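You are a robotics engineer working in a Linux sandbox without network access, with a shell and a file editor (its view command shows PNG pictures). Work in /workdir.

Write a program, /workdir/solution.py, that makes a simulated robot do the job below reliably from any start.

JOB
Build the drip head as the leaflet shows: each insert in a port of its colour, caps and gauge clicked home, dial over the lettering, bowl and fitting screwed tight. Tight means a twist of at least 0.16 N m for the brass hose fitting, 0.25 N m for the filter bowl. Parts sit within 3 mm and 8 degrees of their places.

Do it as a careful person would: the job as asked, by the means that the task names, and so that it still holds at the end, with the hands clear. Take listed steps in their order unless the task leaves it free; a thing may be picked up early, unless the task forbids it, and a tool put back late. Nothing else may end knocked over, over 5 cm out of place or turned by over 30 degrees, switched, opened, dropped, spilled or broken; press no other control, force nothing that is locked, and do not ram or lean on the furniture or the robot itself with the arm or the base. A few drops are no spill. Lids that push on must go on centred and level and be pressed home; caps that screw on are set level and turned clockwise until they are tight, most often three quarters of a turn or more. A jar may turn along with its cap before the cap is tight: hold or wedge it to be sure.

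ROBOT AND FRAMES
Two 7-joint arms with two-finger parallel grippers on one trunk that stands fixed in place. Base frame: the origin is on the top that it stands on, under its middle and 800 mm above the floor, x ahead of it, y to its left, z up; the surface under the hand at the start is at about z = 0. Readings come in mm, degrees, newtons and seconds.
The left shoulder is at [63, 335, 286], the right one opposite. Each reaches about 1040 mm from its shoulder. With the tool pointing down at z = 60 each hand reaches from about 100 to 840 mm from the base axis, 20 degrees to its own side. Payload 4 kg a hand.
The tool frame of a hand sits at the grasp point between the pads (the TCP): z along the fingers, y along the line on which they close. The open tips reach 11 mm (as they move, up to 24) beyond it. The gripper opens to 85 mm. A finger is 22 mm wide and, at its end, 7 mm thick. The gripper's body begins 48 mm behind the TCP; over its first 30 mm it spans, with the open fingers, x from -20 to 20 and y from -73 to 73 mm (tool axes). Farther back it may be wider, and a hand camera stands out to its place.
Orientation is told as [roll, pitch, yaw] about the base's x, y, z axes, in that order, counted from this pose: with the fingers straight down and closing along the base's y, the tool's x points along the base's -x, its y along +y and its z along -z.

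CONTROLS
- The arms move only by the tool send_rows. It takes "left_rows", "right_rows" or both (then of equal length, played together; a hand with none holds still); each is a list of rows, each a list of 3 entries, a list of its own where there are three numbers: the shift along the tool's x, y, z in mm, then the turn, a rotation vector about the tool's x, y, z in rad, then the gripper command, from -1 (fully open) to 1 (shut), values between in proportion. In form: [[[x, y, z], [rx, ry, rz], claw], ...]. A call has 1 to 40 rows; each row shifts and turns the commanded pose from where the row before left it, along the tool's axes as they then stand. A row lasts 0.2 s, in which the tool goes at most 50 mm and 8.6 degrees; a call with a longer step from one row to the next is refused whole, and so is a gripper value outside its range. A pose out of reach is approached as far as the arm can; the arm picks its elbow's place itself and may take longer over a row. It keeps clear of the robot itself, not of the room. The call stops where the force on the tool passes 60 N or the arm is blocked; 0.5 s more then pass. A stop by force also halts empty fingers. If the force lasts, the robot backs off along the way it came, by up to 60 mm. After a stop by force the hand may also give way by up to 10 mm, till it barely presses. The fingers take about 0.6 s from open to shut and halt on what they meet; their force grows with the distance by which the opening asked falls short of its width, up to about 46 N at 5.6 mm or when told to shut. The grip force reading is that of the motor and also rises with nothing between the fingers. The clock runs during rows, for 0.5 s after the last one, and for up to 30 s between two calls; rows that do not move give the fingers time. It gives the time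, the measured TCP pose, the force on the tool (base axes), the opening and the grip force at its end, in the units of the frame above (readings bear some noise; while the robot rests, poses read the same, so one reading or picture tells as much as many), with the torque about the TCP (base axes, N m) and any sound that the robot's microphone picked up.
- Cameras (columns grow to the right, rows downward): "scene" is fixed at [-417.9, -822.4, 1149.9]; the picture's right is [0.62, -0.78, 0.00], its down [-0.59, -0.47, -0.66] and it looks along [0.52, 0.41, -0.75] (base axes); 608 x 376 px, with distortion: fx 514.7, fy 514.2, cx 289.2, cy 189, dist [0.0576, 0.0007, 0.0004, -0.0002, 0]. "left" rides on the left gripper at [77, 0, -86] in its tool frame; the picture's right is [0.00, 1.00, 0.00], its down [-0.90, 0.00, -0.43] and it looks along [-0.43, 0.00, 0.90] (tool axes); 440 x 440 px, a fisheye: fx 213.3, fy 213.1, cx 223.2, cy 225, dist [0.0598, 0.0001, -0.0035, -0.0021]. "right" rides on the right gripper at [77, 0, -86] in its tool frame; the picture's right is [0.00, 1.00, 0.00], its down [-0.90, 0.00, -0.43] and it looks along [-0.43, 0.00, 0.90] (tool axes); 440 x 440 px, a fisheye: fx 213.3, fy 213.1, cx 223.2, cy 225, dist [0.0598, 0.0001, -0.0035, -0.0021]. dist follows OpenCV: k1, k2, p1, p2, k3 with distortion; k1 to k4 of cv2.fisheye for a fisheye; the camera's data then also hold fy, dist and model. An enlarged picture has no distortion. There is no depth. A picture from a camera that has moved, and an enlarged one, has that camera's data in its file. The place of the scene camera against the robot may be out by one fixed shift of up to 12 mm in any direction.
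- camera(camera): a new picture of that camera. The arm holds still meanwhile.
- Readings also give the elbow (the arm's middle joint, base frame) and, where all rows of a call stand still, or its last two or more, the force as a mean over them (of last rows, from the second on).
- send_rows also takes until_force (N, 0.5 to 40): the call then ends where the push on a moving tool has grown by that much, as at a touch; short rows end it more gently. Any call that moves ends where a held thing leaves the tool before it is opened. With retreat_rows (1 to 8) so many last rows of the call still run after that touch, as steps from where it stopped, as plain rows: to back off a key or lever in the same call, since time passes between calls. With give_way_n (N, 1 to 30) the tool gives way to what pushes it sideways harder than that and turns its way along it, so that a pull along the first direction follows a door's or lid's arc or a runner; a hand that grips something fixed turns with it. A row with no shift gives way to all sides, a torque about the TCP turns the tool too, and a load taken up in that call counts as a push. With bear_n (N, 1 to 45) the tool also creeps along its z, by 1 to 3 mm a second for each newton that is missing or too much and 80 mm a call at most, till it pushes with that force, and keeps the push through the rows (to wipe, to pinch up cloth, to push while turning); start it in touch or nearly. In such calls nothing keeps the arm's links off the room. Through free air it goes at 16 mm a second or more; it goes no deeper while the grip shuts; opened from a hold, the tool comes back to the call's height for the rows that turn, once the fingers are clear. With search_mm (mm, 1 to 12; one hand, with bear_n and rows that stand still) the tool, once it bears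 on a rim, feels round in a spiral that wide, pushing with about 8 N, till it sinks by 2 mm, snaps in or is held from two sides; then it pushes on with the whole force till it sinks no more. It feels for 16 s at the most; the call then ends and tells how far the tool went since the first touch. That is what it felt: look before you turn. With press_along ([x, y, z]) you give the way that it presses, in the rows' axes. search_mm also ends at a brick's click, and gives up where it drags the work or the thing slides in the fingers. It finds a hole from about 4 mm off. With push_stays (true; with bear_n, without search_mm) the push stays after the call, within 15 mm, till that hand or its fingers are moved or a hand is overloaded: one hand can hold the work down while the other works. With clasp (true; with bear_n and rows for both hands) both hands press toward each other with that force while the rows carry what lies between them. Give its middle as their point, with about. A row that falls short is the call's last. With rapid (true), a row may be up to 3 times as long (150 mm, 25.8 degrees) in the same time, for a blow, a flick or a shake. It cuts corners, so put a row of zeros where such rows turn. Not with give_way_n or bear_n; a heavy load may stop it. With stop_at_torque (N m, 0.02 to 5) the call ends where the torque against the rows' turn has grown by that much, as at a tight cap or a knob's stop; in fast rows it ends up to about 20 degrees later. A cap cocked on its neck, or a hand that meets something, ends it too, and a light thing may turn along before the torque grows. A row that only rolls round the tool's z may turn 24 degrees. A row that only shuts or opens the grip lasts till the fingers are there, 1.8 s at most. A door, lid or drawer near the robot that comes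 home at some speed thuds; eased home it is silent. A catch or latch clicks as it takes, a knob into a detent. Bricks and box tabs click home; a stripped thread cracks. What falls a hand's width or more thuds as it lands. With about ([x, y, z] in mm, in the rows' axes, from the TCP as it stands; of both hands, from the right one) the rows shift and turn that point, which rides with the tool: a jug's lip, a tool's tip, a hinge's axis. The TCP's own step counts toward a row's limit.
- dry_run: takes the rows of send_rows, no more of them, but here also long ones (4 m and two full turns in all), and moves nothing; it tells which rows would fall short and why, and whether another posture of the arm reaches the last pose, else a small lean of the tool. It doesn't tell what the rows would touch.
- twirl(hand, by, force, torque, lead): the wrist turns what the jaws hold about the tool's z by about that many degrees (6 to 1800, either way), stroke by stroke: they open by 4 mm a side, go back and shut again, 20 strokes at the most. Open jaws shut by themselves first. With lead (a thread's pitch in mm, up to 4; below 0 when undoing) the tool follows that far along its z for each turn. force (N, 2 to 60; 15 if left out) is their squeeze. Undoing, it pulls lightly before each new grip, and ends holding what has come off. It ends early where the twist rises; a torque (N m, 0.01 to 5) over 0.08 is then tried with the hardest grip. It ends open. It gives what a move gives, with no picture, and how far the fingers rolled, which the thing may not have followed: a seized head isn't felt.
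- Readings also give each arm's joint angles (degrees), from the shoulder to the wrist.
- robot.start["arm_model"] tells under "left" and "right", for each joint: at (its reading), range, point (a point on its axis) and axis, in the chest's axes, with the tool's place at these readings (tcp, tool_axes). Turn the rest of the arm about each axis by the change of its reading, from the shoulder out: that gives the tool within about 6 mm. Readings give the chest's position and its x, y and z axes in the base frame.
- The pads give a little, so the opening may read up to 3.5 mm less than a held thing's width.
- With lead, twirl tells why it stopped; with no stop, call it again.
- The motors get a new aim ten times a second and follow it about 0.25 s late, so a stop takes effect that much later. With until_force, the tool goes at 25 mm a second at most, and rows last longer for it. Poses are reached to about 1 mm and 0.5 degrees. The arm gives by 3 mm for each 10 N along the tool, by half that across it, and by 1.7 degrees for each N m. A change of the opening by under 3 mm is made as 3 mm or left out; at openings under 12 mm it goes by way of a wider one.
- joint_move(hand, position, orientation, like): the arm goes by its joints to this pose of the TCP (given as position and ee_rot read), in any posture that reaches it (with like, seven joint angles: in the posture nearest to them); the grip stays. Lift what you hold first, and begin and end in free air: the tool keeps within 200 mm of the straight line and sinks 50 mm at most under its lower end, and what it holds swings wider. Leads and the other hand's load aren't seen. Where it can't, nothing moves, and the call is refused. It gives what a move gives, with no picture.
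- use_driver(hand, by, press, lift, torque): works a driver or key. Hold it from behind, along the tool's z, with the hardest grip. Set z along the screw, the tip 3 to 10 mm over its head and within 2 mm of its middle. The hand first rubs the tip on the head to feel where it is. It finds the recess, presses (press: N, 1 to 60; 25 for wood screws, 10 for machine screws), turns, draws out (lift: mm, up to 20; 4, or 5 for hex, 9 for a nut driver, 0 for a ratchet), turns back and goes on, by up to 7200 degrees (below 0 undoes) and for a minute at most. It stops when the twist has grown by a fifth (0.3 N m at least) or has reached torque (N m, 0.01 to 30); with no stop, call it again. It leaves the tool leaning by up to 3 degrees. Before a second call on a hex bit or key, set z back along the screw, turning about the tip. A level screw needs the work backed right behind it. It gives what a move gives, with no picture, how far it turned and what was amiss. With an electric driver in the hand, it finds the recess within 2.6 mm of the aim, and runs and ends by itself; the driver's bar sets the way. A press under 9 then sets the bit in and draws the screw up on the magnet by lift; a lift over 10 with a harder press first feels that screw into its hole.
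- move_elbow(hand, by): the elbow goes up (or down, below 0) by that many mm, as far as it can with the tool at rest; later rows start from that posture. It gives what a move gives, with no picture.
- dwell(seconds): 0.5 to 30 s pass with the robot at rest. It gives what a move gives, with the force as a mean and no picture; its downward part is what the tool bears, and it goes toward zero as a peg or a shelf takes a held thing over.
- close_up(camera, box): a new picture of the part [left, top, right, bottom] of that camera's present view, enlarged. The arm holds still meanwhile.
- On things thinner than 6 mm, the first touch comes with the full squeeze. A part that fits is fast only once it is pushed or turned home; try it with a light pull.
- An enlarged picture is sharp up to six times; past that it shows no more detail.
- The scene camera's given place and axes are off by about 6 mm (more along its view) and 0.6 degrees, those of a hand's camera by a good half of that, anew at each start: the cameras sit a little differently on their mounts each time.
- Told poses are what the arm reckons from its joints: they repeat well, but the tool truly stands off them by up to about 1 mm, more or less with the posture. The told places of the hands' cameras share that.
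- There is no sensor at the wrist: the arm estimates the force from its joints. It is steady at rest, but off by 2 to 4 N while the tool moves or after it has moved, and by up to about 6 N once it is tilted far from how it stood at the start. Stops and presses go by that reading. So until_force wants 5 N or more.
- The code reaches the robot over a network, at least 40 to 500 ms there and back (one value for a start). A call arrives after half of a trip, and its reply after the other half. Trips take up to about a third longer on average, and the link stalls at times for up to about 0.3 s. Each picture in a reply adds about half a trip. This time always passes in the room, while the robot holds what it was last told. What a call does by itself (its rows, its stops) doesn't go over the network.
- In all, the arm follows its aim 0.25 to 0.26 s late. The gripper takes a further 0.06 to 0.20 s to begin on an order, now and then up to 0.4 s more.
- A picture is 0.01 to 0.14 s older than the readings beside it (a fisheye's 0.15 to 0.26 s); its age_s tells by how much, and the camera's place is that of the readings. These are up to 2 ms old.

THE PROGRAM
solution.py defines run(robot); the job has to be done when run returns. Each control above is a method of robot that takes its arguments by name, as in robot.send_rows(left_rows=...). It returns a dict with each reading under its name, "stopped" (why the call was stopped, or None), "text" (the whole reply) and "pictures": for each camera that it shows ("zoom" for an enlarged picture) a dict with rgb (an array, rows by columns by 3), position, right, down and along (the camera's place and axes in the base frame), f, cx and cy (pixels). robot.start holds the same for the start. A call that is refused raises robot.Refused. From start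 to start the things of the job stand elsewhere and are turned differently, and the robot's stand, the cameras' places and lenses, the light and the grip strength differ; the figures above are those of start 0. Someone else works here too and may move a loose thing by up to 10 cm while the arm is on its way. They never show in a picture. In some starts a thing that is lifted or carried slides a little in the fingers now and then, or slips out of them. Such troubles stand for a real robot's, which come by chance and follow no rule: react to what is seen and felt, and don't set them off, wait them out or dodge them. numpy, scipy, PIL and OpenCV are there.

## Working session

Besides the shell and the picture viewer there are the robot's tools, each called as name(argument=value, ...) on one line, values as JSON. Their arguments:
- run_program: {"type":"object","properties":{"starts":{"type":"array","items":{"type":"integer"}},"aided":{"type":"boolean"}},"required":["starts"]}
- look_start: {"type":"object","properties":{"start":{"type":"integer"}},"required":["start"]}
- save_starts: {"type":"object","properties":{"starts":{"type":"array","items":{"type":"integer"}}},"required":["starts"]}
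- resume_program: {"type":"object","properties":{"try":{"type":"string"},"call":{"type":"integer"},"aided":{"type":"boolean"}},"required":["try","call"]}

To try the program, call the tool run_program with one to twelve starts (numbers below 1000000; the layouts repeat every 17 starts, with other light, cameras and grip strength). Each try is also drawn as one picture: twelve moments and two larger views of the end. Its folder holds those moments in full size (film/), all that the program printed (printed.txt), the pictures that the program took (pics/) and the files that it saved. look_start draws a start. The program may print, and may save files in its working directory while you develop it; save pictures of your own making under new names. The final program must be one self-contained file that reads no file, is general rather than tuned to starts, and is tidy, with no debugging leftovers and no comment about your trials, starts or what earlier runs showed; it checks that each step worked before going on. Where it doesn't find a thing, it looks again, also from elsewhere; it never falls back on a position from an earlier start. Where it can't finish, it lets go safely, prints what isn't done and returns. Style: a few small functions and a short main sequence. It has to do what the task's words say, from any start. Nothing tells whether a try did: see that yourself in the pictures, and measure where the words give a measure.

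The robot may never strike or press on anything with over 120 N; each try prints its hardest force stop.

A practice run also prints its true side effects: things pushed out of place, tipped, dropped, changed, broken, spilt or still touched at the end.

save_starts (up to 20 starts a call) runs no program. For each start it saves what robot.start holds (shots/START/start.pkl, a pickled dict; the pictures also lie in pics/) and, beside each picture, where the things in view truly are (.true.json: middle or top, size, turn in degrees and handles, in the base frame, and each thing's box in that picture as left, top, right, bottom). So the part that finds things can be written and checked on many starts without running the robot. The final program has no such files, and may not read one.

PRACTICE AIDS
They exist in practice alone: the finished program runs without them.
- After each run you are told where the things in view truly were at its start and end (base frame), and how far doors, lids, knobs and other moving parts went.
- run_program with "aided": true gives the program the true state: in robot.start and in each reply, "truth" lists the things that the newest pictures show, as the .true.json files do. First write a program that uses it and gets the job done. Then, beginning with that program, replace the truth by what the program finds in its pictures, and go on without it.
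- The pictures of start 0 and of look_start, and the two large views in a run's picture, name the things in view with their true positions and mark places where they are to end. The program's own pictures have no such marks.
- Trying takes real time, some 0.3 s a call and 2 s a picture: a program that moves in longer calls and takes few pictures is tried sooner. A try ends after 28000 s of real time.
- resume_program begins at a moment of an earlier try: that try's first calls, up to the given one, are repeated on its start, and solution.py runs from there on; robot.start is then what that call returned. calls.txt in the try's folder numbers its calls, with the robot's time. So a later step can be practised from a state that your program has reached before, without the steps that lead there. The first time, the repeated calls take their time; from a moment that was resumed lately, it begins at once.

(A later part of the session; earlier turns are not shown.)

run_program(starts=[55,56,59,60,62,63,64,65,66,68,69,71], aided=true)

```text
start 55: the program ran to its end; ended at 3185 s after 1469 calls; force stops 0; side effects: none; picture: runs/049_start55/film.png
truly, at the start (base frame, mm): red flow insert middle [278.0, -411.0, 27.0], turned -24.0 degrees; green flow insert middle [397.0, -422.0, 27.0], turned 6.0 degrees; blue flow insert middle [350.0, -575.0, 14.0], turned 114.0 degrees; blue flow insert middle [200.0, -463.0, 27.0], turned 109.0 degrees; red flow insert middle [193.0, -562.0, 14.0], turned 104.0 degrees; green flow insert middle [312.0, -405.0, 27.0], turned 66.0 degrees; inlet strainer middle [137.0, 24.0, 14.0], turned 117.0 degrees; orange seal middle [298.0, 145.0, 24.0], turned -90.0 degrees; filter screen middle [211.0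, 56.0, 38.0], turned -10.0 degrees; barbed cap middle [138.0, 83.0, 14.0], turned -139.0 degrees; barbed cap middle [388.0, -323.0, 27.0], turned 49.0 degrees; barbed cap middle [144.0, -552.0, 14.0], turned -86.0 degrees; barbed cap middle [312.0, -453.0, 27.0], turned -52.0 degrees; barbed cap middle [367.0, -535.0, 14.0], turned 7.0 degrees; barbed cap middle [114.0, -400.0, 14.0], turned -3.0 degrees; brass hose fitting middle [192.0, 292.0, 17.0], turned -100.0 degrees
truly, at the end (base frame, mm): red flow insert middle [324.0, -207.0, 63.0], turned 81.0 degrees; green flow insert middle [274.0, -307.0, 63.0], turned 172.0 degrees; blue flow insert middle [273.0, -208.0, 63.0], turned 172.0 degrees; blue flow insert middle [323.0, -308.0, 63.0], turned 82.0 degrees; green flow insert middle [324.0, -257.0, 63.0], turned 111.0 degrees; orange seal middle [298.0, -83.0, 52.0], turned 165.0 degrees; filter screen middle [298.0, -84.0, 92.0], turned -55.0 degrees; barbed cap middle [273.0, -257.0, 73.0], turned 160.0 degrees; barbed cap middle [323.0, -257.0, 73.0], turned 179.0 degrees; barbed cap middle [274.0, -307.0, 73.0], turned -75.0 degrees; barbed cap middle [324.0, -307.0, 73.0], turned -135.0 degrees; barbed cap middle [273.0, -207.0, 73.0], turned -127.0 degrees; barbed cap middle [323.0, -207.0, 73.0], turned 75.0 degrees; brass hose fitting middle [298.0, -13.0, 78.0], turned 115.0 degrees; filter bowl middle [298.0, -83.0, 92.0], turned -97.0 degrees; pressure gauge middle [298.0, -159.0, 84.0], turned -90.0 degrees
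Trying again: the right arm was stopped: stopped in row 9 (right hand): the held thing left the tool; the commanded pose is now the measured one.
Trying again: the right arm was stopped: stopped in row 5 (right hand): the held thing left the tool; the commanded pose is now the measured one.
Trying again: the blue insert does not go into its seat.
Trying again: the left arm was stopped: stopped in row 9 (left hand): the held thing left the tool; the commanded pose is now the measured one.
Trying again: the cap is not where it was seen.

start 56: the program ran to its end; ended at 1926 s after 934 calls; force stops 0; side effects: none; picture: runs/049_start56/film.png
truly, at the start (base frame, mm): red flow insert middle [134.0, -617.0, 14.0], turned -71.0 degrees; green flow insert middle [388.0, -427.0, 27.0], turned 130.0 degrees; blue flow insert middle [278.0, -601.0, 27.0], turned 155.0 degrees; blue flow insert middle [301.0, -457.0, 27.0], turned -89.0 degrees; red flow insert middle [175.0, -648.0, 14.0], turned 69.0 degrees; green flow insert middle [293.0, -549.0, 27.0], turned 76.0 degrees; inlet strainer middle [245.0, -53.0, 27.0], turned 76.0 degrees; orange seal middle [298.0, 45.0, 24.0], turned -90.0 degrees; filter screen middle [172.0, -16.0, 25.0], turned 63.0 degrees; barbed cap middle [216.0, -556.0, 27.0], turned 79.0 degrees; barbed cap middle [205.0, -343.0, 37.0], turned -90.0 degrees; barbed cap middle [108.0, -558.0, 14.0], turned 84.0 degrees; barbed cap middle [366.0, -539.0, 27.0], turned 132.0 degrees; barbed cap middle [164.0, -568.0, 14.0], turned -40.0 degrees; barbed cap middle [344.0, -622.0, 15.0], turned -160.0 degrees; brass hose fitting middle [121.0, 64.0, 17.0], turned 159.0 degrees
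truly, at the end (base frame, mm): red flow insert middle [323.0, -307.0, 63.0], turned 53.0 degrees; green flow insert middle [323.0, -357.0, 63.0], turned -19.0 degrees; blue flow insert middle [273.0, -307.0, 63.0], turned 79.0 degrees; blue flow insert middle [323.0, -407.0, 63.0], turned 2.0 degrees; red flow insert middle [273.0, -357.0, 63.0], turned -110.0 degrees; green flow insert middle [273.0, -407.0, 63.0], turned 13.0 degrees; inlet strainer middle [298.0, -113.0, 63.0], turned 59.0 degrees; orange seal middle [298.0, -183.0, 52.0], turned -12.0 degrees; filter screen middle [298.0, -183.0, 92.0], turned -27.0 degrees; barbed cap middle [323.0, -307.0, 73.0], turned 178.0 degrees; barbed cap middle [273.0, -307.0, 73.0], turned -1.0 degrees; barbed cap middle [323.0, -357.0, 73.0], turned 44.0 degrees; barbed cap middle [273.0, -407.0, 73.0], turned -156.0 degrees; barbed cap middle [323.0, -407.0, 73.0], turned 162.0 degrees; barbed cap middle [273.0, -357.0, 73.0], turned -74.0 degrees; brass hose fitting middle [298.0, -113.0, 78.0], turned 2.0 degrees

start 59: the program ran to its end; ended at 2385 s after 1143 calls; force stops 0; side effects: none; picture: runs/049_start59/film.png
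truly, at the start (base frame, mm): red flow insert middle [362.0, -494.0, 27.0], turned -155.0 degrees; green flow insert middle [270.0, -577.0, 27.0], turned -8.0 degrees; blue flow insert middle [246.0, -473.0, 27.0], turned 78.0 degrees; blue flow insert middle [224.0, -536.0, 27.0], turned 69.0 degrees; red flow insert middle [377.0, -650.0, 14.0], turned 154.0 degrees; green flow insert middle [295.0, -481.0, 27.0], turned 162.0 degrees; inlet strainer middle [119.0, 21.0, 14.0], turned 69.0 degrees; orange seal middle [298.0, 45.0, 24.0], turned -90.0 degrees; filter screen middle [120.0, -22.0, 25.0], turned 149.0 degrees; barbed cap middle [213.0, -113.0, 27.0], turned 151.0 degrees; barbed cap middle [126.0, -573.0, 14.0], turned -126.0 degrees; barbed cap middle [295.0, -519.0, 27.0], turned 164.0 degrees; barbed cap middle [133.0, -635.0, 14.0], turned 139.0 degrees; barbed cap middle [153.0, -519.0, 14.0], turned 173.0 degrees; barbed cap middle [370.0, -602.0, 27.0], turned -138.0 degrees; brass hose fitting middle [207.0, 78.0, 30.0], turned 151.0 degrees
truly, at the end (base frame, mm): red flow insert middle [273.0, -357.0, 63.0], turned 128.0 degrees; green flow insert middle [273.0, -407.0, 63.0], turned -126.0 degrees; blue flow insert middle [323.0, -407.0, 63.0], turned 140.0 degrees; blue flow insert middle [274.0, -307.0, 63.0], turned 55.0 degrees; red flow insert middle [323.0, -307.0, 63.0], turned -98.0 degrees; green flow insert middle [324.0, -357.0, 63.0], turned 120.0 degrees; inlet strainer middle [299.0, -113.0, 63.0], turned 113.0 degrees; orange seal middle [299.0, -183.0, 52.0], turned 103.0 degrees; filter screen middle [299.0, -183.0, 92.0], turned 44.0 degrees; barbed cap middle [323.0, -357.0, 73.0], turned 57.0 degrees; barbed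 cap middle [323.0, -407.0, 73.0], turned 75.0 degrees; barbed cap middle [273.0, -357.0, 73.0], turned -102.0 degrees; barbed cap middle [273.0, -407.0, 73.0], turned -120.0 degrees; barbed cap middle [274.0, -307.0, 73.0], turned 87.0 degrees; barbed cap middle [324.0, -307.0, 73.0], turned -158.0 degrees; brass hose fitting middle [299.0, -113.0, 78.0], turned -101.0 degrees
Trying again: the seal is not to be seen in its seat.
Trying again: the fingers did not close on the red insert.
Trying again: the cap is not where it was seen.

start 60: the program ran to its end; ended at 2529 s after 1181 calls; force stops 0; side effects: none; picture: runs/049_start60/film.png
truly, at the start (base frame, mm): red flow insert middle [177.0, -331.0, 14.0], turned 179.0 degrees; green flow insert middle [209.0, -111.0, 27.0], turned 97.0 degrees; blue flow insert middle [372.0, -146.0, 27.0], turned 158.0 degrees; blue flow insert middle [287.0, -227.0, 27.0], turned 122.0 degrees; red flow insert middle [259.0, -327.0, 7.0], turned 96.0 degrees; green flow insert middle [227.0, -42.0, 27.0], turned 107.0 degrees; inlet strainer middle [240.0, 383.0, 27.0], turned 175.0 degrees; orange seal middle [298.0, 345.0, 24.0], turned -90.0 degrees; filter screen middle [280.0, 283.0, 38.0], turned 11.0 degrees; barbed cap middle [288.0, -169.0, 27.0], turned 39.0 degrees; barbed cap middle [203.0, 128.0, 27.0], turned -43.0 degrees; barbed cap middle [106.0, 215.0, 14.0], turned 149.0 degrees; barbed cap middle [148.0, -289.0, 14.0], turned -109.0 degrees; barbed cap middle [476.0, -364.0, 14.0], turned -23.0 degrees; barbed cap middle [173.0, -236.0, 15.0], turned -116.0 degrees; brass hose fitting middle [238.0, 443.0, 17.0], turned 35.0 degrees
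truly, at the end (base frame, mm): red flow insert middle [273.0, -56.0, 63.0], turned -91.0 degrees; green flow insert middle [273.0, -106.0, 63.0], turned -78.0 degrees; blue flow insert middle [323.0, -106.0, 63.0], turned -8.0 degrees; blue flow insert middle [273.0, -6.0, 63.0], turned 2.0 degrees; red flow insert middle [323.0, -6.0, 63.0], turned -171.0 degrees; green flow insert middle [323.0, -56.0, 63.0], turned -119.0 degrees; inlet strainer middle [298.0, 188.0, 63.0], turned -141.0 degrees; orange seal middle [298.0, 118.0, 52.0], turned -163.0 degrees; filter screen middle [298.0, 118.0, 92.0], turned -4.0 degrees; barbed cap middle [323.0, -106.0, 73.0], turned -6.0 degrees; barbed cap middle [273.0, -6.0, 73.0], turned -117.0 degrees; barbed cap middle [273.0, -106.0, 73.0], turned 118.0 degrees; barbed cap middle [323.0, -56.0, 73.0], turned 130.0 degrees; barbed cap middle [273.0, -56.0, 73.0], turned -93.0 degrees; barbed cap middle [323.0, -6.0, 73.0], turned 109.0 degrees; brass hose fitting middle [298.0, 188.0, 78.0], turned 48.0 degrees
Trying again: the fingers did not close on the cap.

start 62: the program ran to its end; ended at 2436 s after 1122 calls; force stops 0; side effects: none; picture: runs/049_start62/film.png
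truly, at the start (base frame, mm): red flow insert middle [369.0, -393.0, 14.0], turned 24.0 degrees; green flow insert middle [335.0, -317.0, 27.0], turned -153.0 degrees; blue flow insert middle [151.0, -268.0, 14.0], turned 11.0 degrees; blue flow insert middle [249.0, -331.0, 27.0], turned -20.0 degrees; red flow insert middle [381.0, -252.0, 27.0], turned -127.0 degrees; green flow insert middle [386.0, -202.0, 27.0], turned -146.0 degrees; inlet strainer middle [249.0, 282.0, 27.0], turned 98.0 degrees; orange seal middle [298.0, 295.0, 24.0], turned -90.0 degrees; filter screen middle [145.0, 185.0, 25.0], turned -43.0 degrees; barbed cap middle [205.0, -35.0, 37.0], turned -90.0 degrees; barbed cap middle [217.0, 172.0, 27.0], turned -163.0 degrees; barbed cap middle [263.0, -227.0, 27.0], turned -98.0 degrees; barbed cap middle [194.0, -409.0, 14.0], turned -13.0 degrees; barbed cap middle [254.0, -274.0, 27.0], turned -23.0 degrees; barbed cap middle [155.0, -330.0, 14.0], turned 82.0 degrees; brass hose fitting middle [220.0, 326.0, 30.0], turned 44.0 degrees
truly, at the end (base frame, mm): red flow insert middle [273.0, -106.0, 63.0], turned 36.0 degrees; green flow insert middle [273.0, -156.0, 63.0], turned -96.0 degrees; blue flow insert middle [274.0, -56.0, 63.0], turned 146.0 degrees; blue flow insert middle [323.0, -157.0, 63.0], turned -80.0 degrees; red flow insert middle [324.0, -56.0, 63.0], turned -9.0 degrees; green flow insert middle [324.0, -107.0, 63.0], turned 2.0 degrees; inlet strainer middle [300.0, 138.0, 63.0], turned 54.0 degrees; orange seal middle [300.0, 68.0, 52.0], turned 179.0 degrees; filter screen middle [300.0, 68.0, 92.0], turned 62.0 degrees; barbed cap middle [274.0, -106.0, 73.0], turned -1.0 degrees; barbed cap middle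 [324.0, -57.0, 73.0], turned 78.0 degrees; barbed cap middle [323.0, -157.0, 73.0], turned 54.0 degrees; barbed cap middle [273.0, -156.0, 73.0], turned 63.0 degrees; barbed cap middle [324.0, -107.0, 73.0], turned -169.0 degrees; barbed cap middle [274.0, -56.0, 73.0], turned 179.0 degrees; brass hose fitting middle [300.0, 138.0, 78.0], turned -13.0 degrees
Trying again: the fitting is not where it was seen.
Trying again: the gauge does not go into its seat.

start 63: the program ran to its end; ended at 2055 s after 996 calls; force stops 0; side effects: none; picture: runs/049_start63/film.png
truly, at the start (base frame, mm): red flow insert middle [246.0, -555.0, 27.0], turned -147.0 degrees; green flow insert middle [135.0, -495.0, 14.0], turned 127.0 degrees; blue flow insert middle [402.0, -449.0, 27.0], turned -19.0 degrees; blue flow insert middle [253.0, -459.0, 27.0], turned 101.0 degrees; red flow insert middle [252.0, -598.0, 27.0], turned -163.0 degrees; green flow insert middle [283.0, -489.0, 27.0], turned -172.0 degrees; inlet strainer middle [210.0, -163.0, 27.0], turned -46.0 degrees; orange seal middle [298.0, 45.0, 24.0], turned -90.0 degrees; filter screen middle [160.0, -31.0, 25.0], turned -153.0 degrees; barbed cap middle [153.0, -608.0, 14.0], turned -170.0 degrees; barbed cap middle [205.0, -343.0, 37.0], turned -90.0 degrees; barbed cap middle [198.0, -529.0, 27.0], turned -61.0 degrees; barbed cap middle [343.0, -562.0, 27.0], turned -120.0 degrees; barbed cap middle [444.0, -666.0, 14.0], turned 132.0 degrees; barbed cap middle [296.0, -640.0, 14.0], turned 53.0 degrees; brass hose fitting middle [132.0, 78.0, 17.0], turned 130.0 degrees
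truly, at the end (base frame, mm): red flow insert middle [323.0, -307.0, 63.0], turned -163.0 degrees; green flow insert middle [274.0, -407.0, 63.0], turned -173.0 degrees; blue flow insert middle [273.0, -307.0, 63.0], turned 145.0 degrees; blue flow insert middle [323.0, -407.0, 63.0], turned 175.0 degrees; red flow insert middle [273.0, -357.0, 63.0], turned 168.0 degrees; green flow insert middle [323.0, -357.0, 63.0], turned 144.0 degrees; inlet strainer middle [297.0, -113.0, 63.0], turned -138.0 degrees; orange seal middle [298.0, -184.0, 52.0], turned -45.0 degrees; filter screen middle [298.0, -184.0, 92.0], turned 161.0 degrees; barbed cap middle [273.0, -307.0, 73.0], turned 1.0 degrees; barbed cap middle [323.0, -407.0, 73.0], turned -120.0 degrees; barbed cap middle [273.0, -407.0, 73.0], turned -132.0 degrees; barbed cap middle [323.0, -357.0, 73.0], turned 29.0 degrees; barbed cap middle [273.0, -357.0, 73.0], turned 115.0 degrees; barbed cap middle [323.0, -307.0, 73.0], turned -76.0 degrees; brass hose fitting middle [298.0, -113.0, 78.0], turned -4.0 degrees
Trying again: the left arm was stopped: stopped in row 6 (left hand): the held thing left the tool; the commanded pose is now the measured one.

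start 64: the program ran to its end; ended at 3225 s after 1440 calls; force stops 0; side effects: none; picture: runs/049_start64/film.png
truly, at the start (base frame, mm): red flow insert middle [337.0, -387.0, 27.0], turned 60.0 degrees; green flow insert middle [158.0, -466.0, 14.0], turned 94.0 degrees; blue flow insert middle [328.0, -516.0, 14.0], turned -33.0 degrees; blue flow insert middle [380.0, -376.0, 27.0], turned -35.0 degrees; red flow insert middle [332.0, -557.0, 14.0], turned -169.0 degrees; green flow insert middle [192.0, -531.0, 14.0], turned 178.0 degrees; inlet strainer middle [176.0, 36.0, 14.0], turned 85.0 degrees; orange seal middle [298.0, 145.0, 24.0], turned -90.0 degrees; filter screen middle [300.0, 52.0, 38.0], turned -100.0 degrees; barbed cap middle [205.0, -413.0, 27.0], turned -23.0 degrees; barbed cap middle [111.0, -465.0, 14.0], turned -80.0 degrees; barbed cap middle [390.0, -332.0, 27.0], turned -35.0 degrees; barbed cap middle [267.0, -469.0, 27.0], turned 93.0 degrees; barbed cap middle [248.0, -375.0, 27.0], turned 80.0 degrees; barbed cap middle [377.0, -546.0, 14.0], turned 0.0 degrees; brass hose fitting middle [128.0, 259.0, 17.0], turned -67.0 degrees
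truly, at the end (base frame, mm): red flow insert middle [273.0, -257.0, 63.0], turned -165.0 degrees; green flow insert middle [323.0, -257.0, 63.0], turned -129.0 degrees; blue flow insert middle [323.0, -307.0, 63.0], turned -94.0 degrees; blue flow insert middle [273.0, -207.0, 63.0], turned 147.0 degrees; red flow insert middle [323.0, -207.0, 63.0], turned -154.0 degrees; green flow insert middle [274.0, -307.0, 63.0], turned -48.0 degrees; inlet strainer middle [299.0, -13.0, 63.0], turned -151.0 degrees; orange seal middle [299.0, -83.0, 52.0], turned 76.0 degrees; filter screen middle [298.0, -83.0, 92.0], turned -102.0 degrees; barbed cap middle [323.0, -307.0, 73.0], turned -100.0 degrees; barbed cap middle [273.0, -257.0, 73.0], turned 31.0 degrees; barbed cap middle [323.0, -207.0, 73.0], turned 68.0 degrees; barbed cap middle [273.0, -207.0, 73.0], turned 111.0 degrees; barbed cap middle [323.0, -257.0, 73.0], turned 54.0 degrees; barbed cap middle [273.0, -307.0, 73.0], turned -70.0 degrees; brass hose fitting middle [299.0, -13.0, 78.0], turned 47.0 degrees
Trying again: neither hand gets at the strainer.
Trying again: the fingers did not close on the strainer.
Trying again: the strainer is not where it was seen.
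Trying again: the strainer is not where it was seen.
Trying again: the gauge does not go into its seat.

start 65: the program ran to its end; ended at 2393 s after 1285 calls; force stops 1, the hardest at 60 N; side effects: none; picture: runs/049_start65/film.png
truly, at the start (base frame, mm): red flow insert middle [276.0, -340.0, 27.0], turned -27.0 degrees; green flow insert middle [386.0, -255.0, 27.0], turned 23.0 degrees; blue flow insert middle [391.0, -371.0, 27.0], turned 26.0 degrees; blue flow insert middle [129.0, -346.0, 14.0], turned 131.0 degrees; red flow insert middle [346.0, -402.0, 27.0], turned 77.0 degrees; green flow insert middle [387.0, -518.0, 14.0], turned -138.0 degrees; inlet strainer middle [297.0, 140.0, 27.0], turned -65.0 degrees; orange seal middle [298.0, 195.0, 24.0], turned -90.0 degrees; filter screen middle [163.0, 116.0, 25.0], turned -5.0 degrees; barbed cap middle [191.0, 162.0, 27.0], turned 92.0 degrees; barbed cap middle [252.0, -410.0, 27.0], turned -60.0 degrees; barbed cap middle [384.0, -485.0, 24.0], turned -93.0 degrees; barbed cap middle [315.0, -331.0, 27.0], turned 66.0 degrees; barbed cap middle [105.0, -419.0, 14.0], turned 135.0 degrees; barbed cap middle [135.0, -540.0, 14.0], turned 10.0 degrees; brass hose fitting middle [136.0, 270.0, 17.0], turned 156.0 degrees
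truly, at the end (base frame, mm): red flow insert middle [323.0, -157.0, 63.0], turned 31.0 degrees; green flow insert middle [274.0, -257.0, 63.0], turned 114.0 degrees; blue flow insert middle [273.0, -157.0, 63.0], turned -95.0 degrees; blue flow insert middle [323.0, -257.0, 63.0], turned 86.0 degrees; red flow insert middle [273.0, -207.0, 63.0], turned -102.0 degrees; green flow insert middle [323.0, -207.0, 63.0], turned -5.0 degrees; inlet strainer middle [298.0, 37.0, 63.0], turned 172.0 degrees; orange seal middle [298.0, -33.0, 52.0], turned -149.0 degrees; filter screen middle [298.0, -33.0, 92.0], turned -155.0 degrees; barbed cap middle [273.0, -207.0, 73.0], turned 137.0 degrees; barbed cap middle [273.0, -157.0, 73.0], turned 94.0 degrees; barbed cap middle [323.0, -257.0, 73.0], turned 119.0 degrees; barbed cap middle [323.0, -157.0, 73.0], turned -70.0 degrees; barbed cap middle [273.0, -257.0, 73.0], turned 81.0 degrees; barbed cap middle [323.0, -207.0, 73.0], turned 46.0 degrees; brass hose fitting middle [298.0, 37.0, 78.0], turned -95.0 degrees
Trying again: the fingers did not close on the strainer.
Trying again: the right arm was stopped: stopped in row 18 (right hand): the held thing left the tool; the commanded pose is now the measured one.

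start 66: the program ran to its end; ended at 2209 s after 1044 calls; force stops 0; side effects: none; picture: runs/049_start66/film.png
truly, at the start (base frame, mm): red flow insert middle [390.0, -406.0, 27.0], turned 156.0 degrees; green flow insert middle [171.0, -571.0, 14.0], turned -158.0 degrees; blue flow insert middle [360.0, -675.0, 14.0], turned -90.0 degrees; blue flow insert middle [315.0, -588.0, 27.0], turned -8.0 degrees; red flow insert middle [376.0, -447.0, 27.0], turned -5.0 degrees; green flow insert middle [252.0, -559.0, 27.0], turned -71.0 degrees; inlet strainer middle [291.0, 141.0, 14.0], turned 95.0 degrees; orange seal middle [298.0, 45.0, 24.0], turned -90.0 degrees; filter screen middle [220.0, -193.0, 38.0], turned -94.0 degrees; barbed cap middle [115.0, 6.0, 14.0], turned -145.0 degrees; barbed cap middle [360.0, -545.0, 27.0], turned 16.0 degrees; barbed cap middle [241.0, -521.0, 27.0], turned -119.0 degrees; barbed cap middle [354.0, -630.0, 14.0], turned -64.0 degrees; barbed cap middle [307.0, -532.0, 27.0], turned -22.0 degrees; barbed cap middle [132.0, -643.0, 14.0], turned -171.0 degrees; brass hose fitting middle [149.0, 94.0, 17.0], turned -119.0 degrees
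truly, at the end (base frame, mm): red flow insert middle [273.0, -358.0, 63.0], turned -38.0 degrees; green flow insert middle [273.0, -408.0, 63.0], turned -67.0 degrees; blue flow insert middle [273.0, -308.0, 63.0], turned -32.0 degrees; blue flow insert middle [323.0, -408.0, 63.0], turned -99.0 degrees; red flow insert middle [323.0, -308.0, 63.0], turned 148.0 degrees; green flow insert middle [323.0, -358.0, 63.0], turned 169.0 degrees; inlet strainer middle [297.0, -114.0, 63.0], turned 99.0 degrees; orange seal middle [297.0, -185.0, 52.0], turned -179.0 degrees; filter screen middle [297.0, -184.0, 92.0], turned -2.0 degrees; barbed cap middle [273.0, -358.0, 73.0], turned 71.0 degrees; barbed cap middle [323.0, -358.0, 73.0], turned 19.0 degrees; barbed cap middle [323.0, -408.0, 73.0], turned 48.0 degrees; barbed cap middle [273.0, -308.0, 73.0], turned 138.0 degrees; barbed cap middle [323.0, -308.0, 73.0], turned 88.0 degrees; barbed cap middle [273.0, -408.0, 73.0], turned -132.0 degrees; brass hose fitting middle [297.0, -114.0, 78.0], turned -63.0 degrees

start 68: the program ran to its end; ended at 2011 s after 915 calls; force stops 0; side effects: none; picture: runs/049_start68/film.png
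truly, at the start (base frame, mm): red flow insert middle [249.0, -427.0, 27.0], turned -33.0 degrees; green flow insert middle [190.0, -524.0, 14.0], turned -43.0 degrees; blue flow insert middle [400.0, -368.0, 27.0], turned 155.0 degrees; blue flow insert middle [288.0, -469.0, 27.0], turned -151.0 degrees; red flow insert middle [213.0, -480.0, 27.0], turned 80.0 degrees; green flow insert middle [379.0, -540.0, 7.0], turned -179.0 degrees; inlet strainer middle [244.0, 93.0, 27.0], turned -161.0 degrees; orange seal middle [298.0, 145.0, 24.0], turned -90.0 degrees; filter screen middle [203.0, -18.0, 38.0], turned -13.0 degrees; barbed cap middle [108.0, -423.0, 14.0], turned 23.0 degrees; barbed cap middle [205.0, -243.0, 37.0], turned -90.0 degrees; barbed cap middle [256.0, -386.0, 27.0], turned -13.0 degrees; barbed cap middle [181.0, -563.0, 14.0], turned 58.0 degrees; barbed cap middle [165.0, -466.0, 15.0], turned -102.0 degrees; barbed cap middle [141.0, -515.0, 14.0], turned 8.0 degrees; brass hose fitting middle [167.0, 206.0, 17.0], turned -72.0 degrees
truly, at the end (base frame, mm): red flow insert middle [323.0, -207.0, 63.0], turned -124.0 degrees; blue flow insert middle [323.0, -307.0, 63.0], turned -56.0 degrees; blue flow insert middle [274.0, -207.0, 63.0], turned -136.0 degrees; red flow insert middle [274.0, -257.0, 63.0], turned 67.0 degrees; green flow insert middle [273.0, -307.0, 63.0], turned -176.0 degrees; inlet strainer middle [299.0, -13.0, 63.0], turned 169.0 degrees; orange seal middle [299.0, -83.0, 52.0], turned 164.0 degrees; filter screen middle [299.0, -83.0, 92.0], turned 77.0 degrees; barbed cap middle [274.0, -257.0, 73.0], turned 45.0 degrees; barbed cap middle [273.0, -307.0, 73.0], turned 12.0 degrees; barbed cap middle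 [274.0, -207.0, 73.0], turned -11.0 degrees; barbed cap middle [323.0, -307.0, 73.0], turned -131.0 degrees; barbed cap middle [324.0, -207.0, 73.0], turned -143.0 degrees; barbed cap middle [324.0, -257.0, 73.0], turned 56.0 degrees; brass hose fitting middle [299.0, -13.0, 78.0], turned -144.0 degrees; filter bowl middle [299.0, -83.0, 92.0], turned 139.0 degrees

start 69: the program ran to its end; ended at 2039 s after 1029 calls; force stops 0; side effects: none; picture: runs/049_start69/film.png
truly, at the start (base frame, mm): red flow insert middle [381.0, -336.0, 27.0], turned -70.0 degrees; green flow insert middle [169.0, -462.0, 14.0], turned 89.0 degrees; blue flow insert middle [384.0, -243.0, 27.0], turned -1.0 degrees; blue flow insert middle [339.0, -283.0, 27.0], turned 105.0 degrees; red flow insert middle [162.0, -356.0, 14.0], turned 18.0 degrees; green flow insert middle [393.0, -449.0, 14.0], turned 45.0 degrees; inlet strainer middle [194.0, 198.0, 27.0], turned 96.0 degrees; orange seal middle [298.0, 245.0, 24.0], turned -90.0 degrees; filter screen middle [240.0, 193.0, 38.0], turned 25.0 degrees; barbed cap middle [241.0, 264.0, 27.0], turned 17.0 degrees; barbed cap middle [129.0, 146.0, 14.0], turned 30.0 degrees; barbed cap middle [150.0, -414.0, 14.0], turned -37.0 degrees; barbed cap middle [210.0, -360.0, 27.0], turned 43.0 degrees; barbed cap middle [286.0, -323.0, 27.0], turned 86.0 degrees; barbed cap middle [341.0, -339.0, 27.0], turned 99.0 degrees; brass hose fitting middle [214.0, 332.0, 17.0], turned 10.0 degrees
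truly, at the end (base frame, mm): red flow insert middle [274.0, -156.0, 63.0], turned -11.0 degrees; green flow insert middle [324.0, -157.0, 63.0], turned -122.0 degrees; blue flow insert middle [274.0, -106.0, 63.0], turned -60.0 degrees; blue flow insert middle [324.0, -206.0, 63.0], turned -166.0 degrees; red flow insert middle [323.0, -107.0, 63.0], turned 65.0 degrees; green flow insert middle [274.0, -206.0, 63.0], turned 31.0 degrees; inlet strainer middle [298.0, 88.0, 63.0], turned 10.0 degrees; orange seal middle [298.0, 18.0, 52.0], turned 28.0 degrees; filter screen middle [298.0, 18.0, 92.0], turned -36.0 degrees; barbed cap middle [273.0, -107.0, 73.0], turned 162.0 degrees; barbed cap middle [273.0, -157.0, 73.0], turned 45.0 degrees; barbed cap middle [274.0, -207.0, 73.0], turned 82.0 degrees; barbed cap middle [324.0, -206.0, 73.0], turned 72.0 degrees; barbed cap middle [323.0, -106.0, 73.0], turned 112.0 degrees; barbed cap middle [323.0, -156.0, 73.0], turned 132.0 degrees; brass hose fitting middle [298.0, 88.0, 78.0], turned -103.0 degrees

start 71: the program ran to its end; ended at 2081 s after 987 calls; force stops 0; side effects: none; picture: runs/049_start71/film.png
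truly, at the start (base frame, mm): red flow insert middle [365.0, -389.0, 27.0], turned -118.0 degrees; green flow insert middle [283.0, -378.0, 27.0], turned 28.0 degrees; blue flow insert middle [332.0, -402.0, 27.0], turned 69.0 degrees; blue flow insert middle [131.0, -394.0, 14.0], turned 2.0 degrees; red flow insert middle [381.0, -444.0, 27.0], turned -59.0 degrees; green flow insert middle [385.0, -521.0, 14.0], turned 133.0 degrees; inlet strainer middle [125.0, 24.0, 14.0], turned -50.0 degrees; orange seal middle [298.0, 145.0, 24.0], turned -90.0 degrees; filter screen middle [205.0, 94.0, 38.0], turned -46.0 degrees; barbed cap middle [229.0, -372.0, 27.0], turned 14.0 degrees; barbed cap middle [205.0, -243.0, 37.0], turned -90.0 degrees; barbed cap middle [283.0, -417.0, 27.0], turned 179.0 degrees; barbed cap middle [178.0, -564.0, 14.0], turned 152.0 degrees; barbed cap middle [128.0, -457.0, 14.0], turned 33.0 degrees; barbed cap middle [261.0, -483.0, 27.0], turned -114.0 degrees; brass hose fitting middle [246.0, 232.0, 17.0], turned 22.0 degrees
truly, at the end (base frame, mm): red flow insert middle [323.0, -207.0, 63.0], turned -12.0 degrees; green flow insert middle [324.0, -257.0, 63.0], turned 132.0 degrees; blue flow insert middle [323.0, -307.0, 63.0], turned 36.0 degrees; red flow insert middle [274.0, -257.0, 63.0], turned -135.0 degrees; green flow insert middle [274.0, -307.0, 63.0], turned 28.0 degrees; orange seal middle [299.0, -83.0, 52.0], turned 74.0 degrees; filter screen middle [298.0, -83.0, 92.0], turned -46.0 degrees; barbed cap middle [273.0, -307.0, 73.0], turned 87.0 degrees; barbed cap middle [323.0, -307.0, 73.0], turned 59.0 degrees; barbed cap middle [273.0, -207.0, 73.0], turned 169.0 degrees; barbed cap middle [323.0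, -257.0, 73.0], turned -18.0 degrees; barbed cap middle [323.0, -207.0, 73.0], turned 75.0 degrees; barbed cap middle [273.0, -257.0, 73.0], turned -5.0 degrees; brass hose fitting middle [299.0, -13.0, 78.0], turned -10.0 degrees; filter bowl middle [299.0, -83.0, 92.0], turned 138.0 degrees; pressure gauge middle [298.0, -159.0, 84.0], turned -89.0 degrees
Trying again: the cap is not where it was seen.
```

```bash
cd /workdir && for s in 55 56 59 60 62 63 64 65 66 68 69 71; do echo "== $s"; grep -a "FINAL\|Trying\|short:\|Not done\|MOVED" runs/049_start$s/printed.txt | cut -c1-200 | head -20; done; ls runs/049_start55 | head -20
```

```text
== 55
Trying again: the right arm was stopped: stopped in row 9 (right hand): the held thing left the tool; the commanded pose is now the measured one.
Trying again: the right arm was stopped: stopped in row 5 (right hand): the held thing left the tool; the commanded pose is now the measured one.
Trying again: the blue insert does not go into its seat.
Trying again: the left arm was stopped: stopped in row 9 (left hand): the held thing left the tool; the commanded pose is now the measured one.
Trying again: the cap is not where it was seen.
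== 56
== 59
Trying again: the seal is not to be seen in its seat.
Trying again: the fingers did not close on the red insert.
Trying again: the cap is not where it was seen.
== 60
Trying again: the fingers did not close on the cap.
== 62
Trying again: the fitting is not where it was seen.
Trying again: the gauge does not go into its seat.
== 63
Trying again: the left arm was stopped: stopped in row 6 (left hand): the held thing left the tool; the commanded pose is now the measured one.
== 64
Trying again: neither hand gets at the strainer.
Trying again: the fingers did not close on the strainer.
Trying again: the strainer is not where it was seen.
Trying again: the strainer is not where it was seen.
Trying again: the gauge does not go into its seat.
== 65
Trying again: the fingers did not close on the strainer.
Trying again: the right arm was stopped: stopped in row 18 (right hand): the held thing left the tool; the commanded pose is now the measured one.
== 66
== 68
== 69
== 71
Trying again: the cap is not where it was seen.
bring0384.pkl
bring0933.pkl
calls.txt
d001.jpg
d002.jpg
d003.jpg
d004.jpg
d005.jpg
d006.jpg
d007.jpg
d008.jpg
d009.jpg
d010.jpg
d011.jpg
d012.jpg
d013.jpg
d014.jpg
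d015.jpg
d016.jpg
d017.jpg
```

```bash
cd /workdir && cat src/50_world.py src/60_bench.py
```

```text
# ---------------------------------------------------------------- the kit and the bench

HUES = {"red": 2, "green": 127, "blue": 221}


class Kind:
    """A sort of part. A colour is a hue and a saturation; `middle` is the height of the middle.

    Its colour shows at its `marks`. Each of its `bars` (a pose, a half length and a width) is a
    line across which it can be gripped, and its `ends` are the ways up in which it fits its seat.
    """

    def __init__(self, name, count, colour, middle, *pieces):
        self.name, self.count, self.colour, self.middle = name, count, colour, middle
        self.shape = Shape(*pieces)
        self.height = max(carry(frame, [z * Z + r * X for r, z in profile])[:, 2].max()
                          for frame, profile, _ in pieces)
        frame, profile, _ = pieces[0]
        self.radius = max(r for r, _ in profile)
        self.step = 1 + self.radius / 7
        across, along = 0.4 * self.radius, 0.4 * min(middle, self.height - middle)
        self.marks = rectangle(across, across, (middle - along, middle + along))
        low, *_, high = [z for r, z in profile if r > 0.85 * self.radius]
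        self.bars = [(frame @ pose((low + high) / 2 * Z), (high - low) / 2, 2 * self.radius)]
        self.ends = [np.eye(4)]
        if len(pieces) == 1:
            endwise = pose(self.height / 2 * Z) @ turn(Y, 90) @ turn(Z, 90)
            self.bars.append((endwise, max(profile[-1][0], 3), self.height))
            if profile[0][0] == profile[-1][0]:
                self.ends.append(pose(self.height * Z) @ turn(Y, 180))

    def lying(self, heading):
        """On its side with its middle over the origin and its top toward the heading."""
        lift = 10 if self is GAUGE else self.radius
        return turn(Z, heading + 180) @ pose(lift * Z) @ turn(Y, -90) @ pose(-self.middle * Z)

    def rests(self):
        """The ways in which it can be at rest, as far as its outline tells them apart."""
        standing = range(0, 180, 10) if self is GAUGE else [0]
        lying = range(0, 360 // len(self.ends), 15)
        on_rim = pose(22 * Z) @ turn(Y, -70) @ turn(Z, 90) @ pose(-self.middle * Z)
        groups = [[turn(Z, heading) for heading in standing],
                  [self.lying(heading) for heading in lying],
                  [turn(Z, heading) @ on_rim for heading in lying]]
        return groups[:{SEAL: 1, GAUGE: 3}.get(self, 2)]


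SEAL = Kind("seal", 1, (17, 0.45), 3, turned([(27, 0), (27, 6)], [(20.3, 6)]))
SEAL.marks = np.array([turn(Z, a)[:3, 0] * 23.6 + 6 * Z for a in range(0, 360, 45)])
STRAINER = Kind("strainer", 1, GREY, 14, turned([(6.8, 0), (8, 1.2), (8, 26.8), (6.8, 28)]))
STRAINER.step = 1.5
SCREEN = Kind("screen", 1, GREY, 25, turned([(13.45, 0), (13.45, 50)], [(10, 0), (10, 50)]))
FITTING = Kind("fitting", 1, (43, 0.5), 16, turned(
    [(16.7, 0), (16.7, 32), (8, 32), (8, 41.8), (6.3, 44), (8, 46.7), (8, 56.3), (6.8, 58)]))
BOWL = Kind("bowl", 1, (183, 0.25), 37, turned(
    [(26.6, 0), (26.6, 66), (26, 71), (19, 74.3), (10, 76.5), (2, 77.2)], [(21.5, 0), (26, 71)]))
INSERTS = {name: Kind(f"{name} insert", 2, (hue, 0.22), 14,
                      turned([(6.1, 0), (7, 0.9), (7, 27.1), (6.1, 28)]))
           for name, hue in HUES.items()}
CAP = Kind("cap", 6, BLACK, 16.5, turned(
    [(14, 0), (14, 30.9), (12, 33), (2.4, 33), (2.4, 39.6), (3.3, 39.6), (2, 47)]))
GAUGE = Kind("gauge", 1, GREY, 49,
             turned([(22, -10), (22, 10)], frame=pose(49 * Z) @ turn(Y, -90)),
             turned([(5, 0), (5, 15), (7, 15), (7, 27)]))
GAUGE.bars += [(pose(19 * Z), 6, 15), (pose(49 * Z) @ turn(Z, 90), 12, 20)]
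STEMS = {FITTING: (38, 56, FITTING.colour), GAUGE: (4, 22, FITTING.colour), CAP: (38, 44, BLACK)}

# The manifold's frame has its origin on the table under the gauge's socket and y toward the inlet.
DECK = 49.0
PORTS = lattice((-25, 25), (-147.5, -97.5, -47.5), [0])
SOCKET, BOSS, INLET = lattice([0], (0, 76.3, 146.3), [0])
PORT = [(10.6, DECK), (10.6, 63.2)], [(8.15, 63.2), (14.5, DECK), (18.6, DECK)]
MANIFOLD = Shape(
    *[turned(*PORT, pose(port)) for port in PORTS],
    turned([(9.9, DECK), (9.9, 65.4)], [(6.1, 65.4)], pose(SOCKET)),
    turned([(19.5, DECK), (19.5, 65.7), (18, 67.6), (8.85, 67.6), (8.85, 84.4)], (), pose(BOSS)),
    turned([(11.5, DECK), (11.5, 63.5)], [(9.3, 63.5)], pose(INLET)))

# What parts can rest on, and what stands about, in the manifold's frame.
TABLE = box((-520, -590, -100), (700, 1200, 0))
BOARD = box((-112.5, -351, 0), (108.5, 356, 13))
BLOCK = box((-48, -173, 0), (48, 173, DECK))
RAILS = box((-15, 273, 0), (15, 336, 21))
HOLDER = rod((64.5, 226, 0), (64.5, 226, 30), 15)
LEANING = [(pose((x, 0, 0)) @ turn(Y, 27) @ frame, half) for x, (frame, half) in (
    (129, box((0, -325, -10), (150, 116, 310))),
    (119, box((0, 130, -10), (200, 400, 420))), (104, box((0, 130, 35), (200, 400, 420))),
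    (93, box((0, 352, -10), (100, 520, 220))), (86, box((0, 352, 35), (100, 520, 220))))]
WATERING_CAN = [rod((325, -378, 30), (128, -402, 274), 30), box((300, -470, 0), (600, -300, 300)),
                rod((160, -398, 230), (300, -385, 260), 15)]
TOOLS = [rod((22, 578, 0), (22, 578, 60), 46), box((-102, 497, 0), (-68, 600, 35)),
         box((-130, 570, 0), (-40, 790, 45))]
BEHIND = [rod((135, 642, 0), (135, 642, 200), 75), box((190, 500, 0), (600, 900, 200)),
          box((260, -300, 0), (600, 500, 350))]
SCENERY = LEANING + WATERING_CAN + TOOLS + BEHIND

# The spray bottle beyond the end of the board; in its own frame the nozzle points along -y.
SPRAYER = [rod((0, -17, 0), (0, -17, 105), 26), rod((0, 17, 0), (0, 17, 105), 26),
           rod((0, 0, 0), (0, 0, 135), 26), rod((0, 0, 0), (0, 0, 190), 18),
           box((-14, -59, 185), (14, 41, 224)), box((-9, -47, 145), (9, -28, 190))]


def ground(points, floors):
    """The points, put down on the highest of the floors beneath them."""
    points = points * FLAT
    for frame, half in floors:
        top = frame[2, 3] + half[2]
        over = distance(points * FLAT + (top - 0.01) * Z, [(frame, half)]) < 0
        points[over, 2] = np.maximum(points[over, 2], top)
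    return points


class Part:
    """A part, where it is, how sure that is, and where it has been put down so far."""

    def __init__(self, kind, T, score=1.0):
        self.kind, self.pose, self.score = kind, T, score
        self.stops = []

    @property
    def centre(self):
        return carry(self.pose, [self.kind.middle * Z])[0]

    @property
    def stands(self):
        return self.pose[2, 2] > 0.8

    @property
    def solids(self):
        return placed(self.pose, self.kind.shape.solids)

    def corners(self, margin):
        """The corners of a box round it."""
        side = self.kind.radius + margin
        return carry(self.pose, rectangle(side, side, (0, self.kind.height)))

    def overlaps(self, other):
        return min(distance(carry(a.pose, a.kind.marks), b.solids).min()
                   for a, b in ((self, other), (other, self))) < 0.5


# ---------------------------------------------------------------- what the robot knows

ALL_ROUND = (135, 45, -45, -135)
UNEXPLORED = [box((100, -900, -100), (900, 900, 240)), box((450, -900, 0), (900, 900, 300))]


def all_round(height, x, y):
    return [(yaw, height, x, y) for yaw in ALL_ROUND]


class Bench:
    """The two hands and what is known about the things in front of them.

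    `origin` is the manifold's pose at the start. The poses of fitted parts are told in the
    manifold's frame. `part` and `move` are those under way.
    """

    def __init__(self, robot):
        self.hands = [Hand(robot, "left"), Hand(robot, "right")]
        self.scenery = TRUNK + UNEXPLORED
        self.loose, self.fitted, self.doubted, self.sprayer = [], [], [], []
        self.manifold = self.origin = self.part = self.move = None
        self.surveys = 0

    @property
    def floors(self):
        if self.origin is None:
            return []
        return placed(self.origin, [TABLE, BOARD, RAILS]) + placed(self.manifold, [BLOCK])

    def obstacles(self, but=None):
        """Everything but the floors."""
        def solids(parts):
            return [solid for part in parts if part is not but for solid in part.solids]

        if self.manifold is None:
            return self.scenery
        built = placed(self.manifold, MANIFOLD.solids + [BLOCK] + solids(self.fitted))
        return self.scenery + built + solids(self.loose)

    def screens(self, but=None):
        """What is taken to hide a part from a camera: all obstacles but the gauge's holder."""
        return [solid for solid in self.obstacles(but) if solid is not self.scenery[-1]]

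    def travel(self, hand, goal, then=(), but=None):
        """Takes a hand to a pose, once the other one is out of the way."""
        other = self.hands[hand is self.hands[0]]
        if not other.bearing:
            self.park(other)
        if hand.twisted and not len(hand.load):
            self.park(hand)
        return hand.travel(goal, self.obstacles(but) + self.floors + other.solids(), then)

    def park(self, hand):
        """Takes an empty hand up and aside, and leaves its arm in an easy posture."""
        side = 1 if hand.side == "left" else -1
        place, yaw = [260, 676 * side, 370], -90 * side
        there = (norm(hand.aim[:3, 3] - place) < 30
                 or hand.travel(tool_pose(place, yaw), self.obstacles() + self.floors))
        if not there:
            hand.feel((370 - hand.aim[2, 3]) * Z, 12)
        if hand.pose[2, 3] > 300 and (hand.twisted or not there):
            hand.unwind(place, yaw)
        if norm(hand.aim[:3, 3] - place) > 30:
            raise Trouble(f"the {hand.side} arm finds no way to its resting place")

    def photograph(self, ys, xs=(180, 380)):
        """Views of the bench from high up, from each of these places along it."""
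        views = []
        for k, y in sorted(enumerate(ys), key=lambda stop: (stop[1] > 0, abs(stop[1]))):
            hand, side = (self.hands[0], 1) if y > 0 else (self.hands[1], -1)
            if self.travel(hand, tool_pose((250 + 70 * (k % 2), y - 77 * side, 330), -90 * side)):
                views += [hand.look(rectangle(120, 120, [20]) + (x, y, 0)) for x in xs]
        return views

    def surround(self, spot, stations, hand=None):
        """Views of a spot; a station is a yaw, a height and the reach of the view in x and y."""
        hand = hand or min(self.hands, key=lambda h: abs(norm(spot - SHOULDERS[h.side]) - 520))
        out, views = unit((spot - SHOULDERS[hand.side]) * FLAT), []
        places = [spot * FLAT + back * out for back in sorted(range(-200, 200, 10), key=abs)]
        hand.asked = FULL_OPENING
        for yaw, height, x, y in stations:
            tools = np.array([tool_pose(p + height * Z, yaw + compass(-out)) for p in places])
            if self.travel(hand, tools[np.argmin(np.maximum(strain(hand.side, tools), 0.3))]):
                views.append(hand.look(places[0] + rectangle(x, y, [40])))
        return views

    def find_manifold(self):
        for hand in self.hands:
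            hand.move(raised(hand.aim, 360 - hand.aim[2, 3]))
        views = []
        for ys in ((0, -200, -400), (100, 300, 500, -100, -300, -500, -700)):
            views += self.photograph(ys)
            found = find_manifold(views)
            if found is not None:
                return self.lay_out(found)
        raise Trouble("the manifold is nowhere to be seen")

    def lay_out(self, manifold):
        self.manifold = self.origin = manifold
        self.scenery = TRUNK + self.sprayer + placed(manifold, SCENERY + [HOLDER])

    def find_sprayer(self):
        place = carry(self.origin @ BOARD[0], [(0, -BOARD[1][1] - 70, 0)])[0] * FLAT
        self.sprayer = find_sprayer(self.surround(place, all_round(330, 130, 130)), place)
        self.lay_out(self.origin)

    def calibrate(self):
        """Looks at the manifold from all round, near and far, to correct each camera's mount."""
        line, fits = carry(self.manifold, lattice([0], range(-60, 160, 10), [0])), []
        stations = all_round(150, 45, 95) + [(yaw, 310, 45, 140) for yaw in (-60, 60)]
        for hand in self.hands[::-1]:
            spot = line[np.argmin(np.maximum(norm(line - SHOULDERS[hand.side], axis=1), 690))]
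            fits.append(fit_mount(hand, self.surround(spot, stations, hand), self.manifold))
        self.lay_out(fits[0])

    def refit(self, views, place, screens=(), reach=5, turns=range(-2, 3)):
        """Corrects the manifold's pose by views of a place on it; tells whether they show it."""
        if not views:
            return False
        shape = Shape(*MANIFOLD.pieces, *[(seat.pose @ frame, *rest) for seat in self.fitted
                                          for frame, *rest in seat.kind.shape.pieces])
        frame, step = self.manifold @ pose(place + DECK * Z), 1 + reach / 55
        screens = [*screens, *placed(self.manifold, shape.solids)]
        tries = pivoted(self.manifold, frame, Z, turns)
        moved = shifted(shape, tries, views, patch(reach, step), screens, 0.6 * step)
        spread = 2, 2, 0.02, 0.01, 0.01, 0.15 * len(views)
        fits = [refine(shape, start, views, frame, spread, screens, (1.5 * step, 1, 0.6))
                for start in (self.manifold, moved)]
        scores = [np.mean([match(shape, fit, view, screens) for view in views]) for fit in fits]
        if max(scores) > 0.3:
            self.manifold = fits[np.argmax(scores)]
        return max(scores) > 0.3

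    def follow_manifold(self):
        """Finds the manifold anew, near where it was, in views of the whole of it."""
        views = self.surround(self.manifold[:3, 3], all_round(300, 110, 210))
        self.refit(views, SOCKET, reach=110, turns=np.arange(-30, 31, 1.5))

    def examine(self, place):
        """Views of a place on the manifold from all round."""
        views = self.surround(carry(self.manifold, [place])[0], all_round(210, 50, 50))
        if not self.refit(views, place):
            raise Trouble("the manifold is not where it was")
        return views

    def missing(self, kind):
        return kind.count - sum(part.kind is kind for part in self.loose + self.fitted)

    def doubts(self, part):
        """How often a part has given trouble in the place where it is."""
        return sum(other.kind is part.kind and other.overlaps(part) for other in self.doubted)

    def spots(self, kind, standing, views, middle, reach):
        """The places in the views at which a part of that kind could be at rest."""
        holstered = kind is GAUGE and standing
        if holstered:
            spots = carry(self.origin @ HOLDER[0], patch(4, 2))
        else:
            xs, ys = np.arange(-480, 260, kind.step), np.arange(-590, 700, kind.step)
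            spots = carry(self.origin, lattice(xs, ys, [0]))
        spots = spots[norm((spots - middle) * FLAT, axis=1) < reach]
        shown = sum((view.shows(spots) for view in views), np.zeros(len(spots)))
        spots = ground(spots[shown > 0], self.floors)
        return spots if holstered else spots[distance(spots + 8 * Z, self.obstacles()) > 4]

    def has_room(self, part):
        """Whether a part could be there, for all that is known of other things."""
        gap = distance(part.centre, self.obstacles())
        free = part.kind is SEAL or gap > min(part.kind.radius / 2, 8)
        return free and not any(map(part.overlaps, self.loose))

    def detect(self, views, middle, reach, least):
        """Looks in the views for the parts whose places are not known, the plainest kinds first."""
        for group in ([SEAL, BOWL, FITTING, *INSERTS.values()], [CAP, GAUGE, SCREEN], [STRAINER]):
            found, screens = [], self.screens()
            for kind in filter(self.missing, group):
                for lying, rests in enumerate(kind.rests()):
                    spots = self.spots(kind, not lying, views, middle, reach)
                    for part in candidates(kind, rests, spots, views, screens):
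                        part.score *= 0.7 if lying and kind in (SCREEN, STRAINER) else 1
                        part.score *= 0.85 ** min(self.doubts(part), 2)
                        found.append(part)
            for part in sorted(found, key=lambda part: -part.score):
                if part.score > least and self.missing(part.kind) and self.has_room(part):
                    self.loose.append(part)

    def survey(self):
        """Finds all loose parts anew; after the first time, farther out and from other places."""
        for hand in self.hands:
            hand.grip(FULL_OPENING)
        far, xs = (550, (-20, 180, 380)) if self.surveys else (450, (180, 380))
        ys = self.origin[1, 3] + np.arange(-far, far + 1, 100) + (0, 50, -25, 25)[self.surveys % 4]
        views = self.photograph(ys, xs)
        self.surveys += 1
        self.loose = []
        self.detect(views, self.origin[:3, 3], far + 110, 0.25)
        return views

    def search(self, place):
        """Looks round a place for the parts whose places are not known."""
        self.detect(self.surround(place, all_round(280, 115, 115)), place, 150, 0.42)

    def choose(self, kind):
        """The loose part to go on with: one already moved, or the freest, or what hems that in."""
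        def merit(part):
            room = min(distance(part.centre, self.obstacles(part)), 50)
            return 100 * bool(part.stops) + 50 * part.score - 30 * self.doubts(part) + room

        if not any(part.kind is kind for part in self.loose):
            self.survey()
        part = max((part for part in self.loose if part.kind is kind), key=merit, default=None)
        if not part:
            raise Trouble(f"no loose {kind.name} is to be seen")
        close = [other for other in self.loose if self.doubts(part) > self.doubts(other) + 1
                 and distance(part.centre, other.solids) < kind.radius + 40]
        return (close + [part])[0]
```

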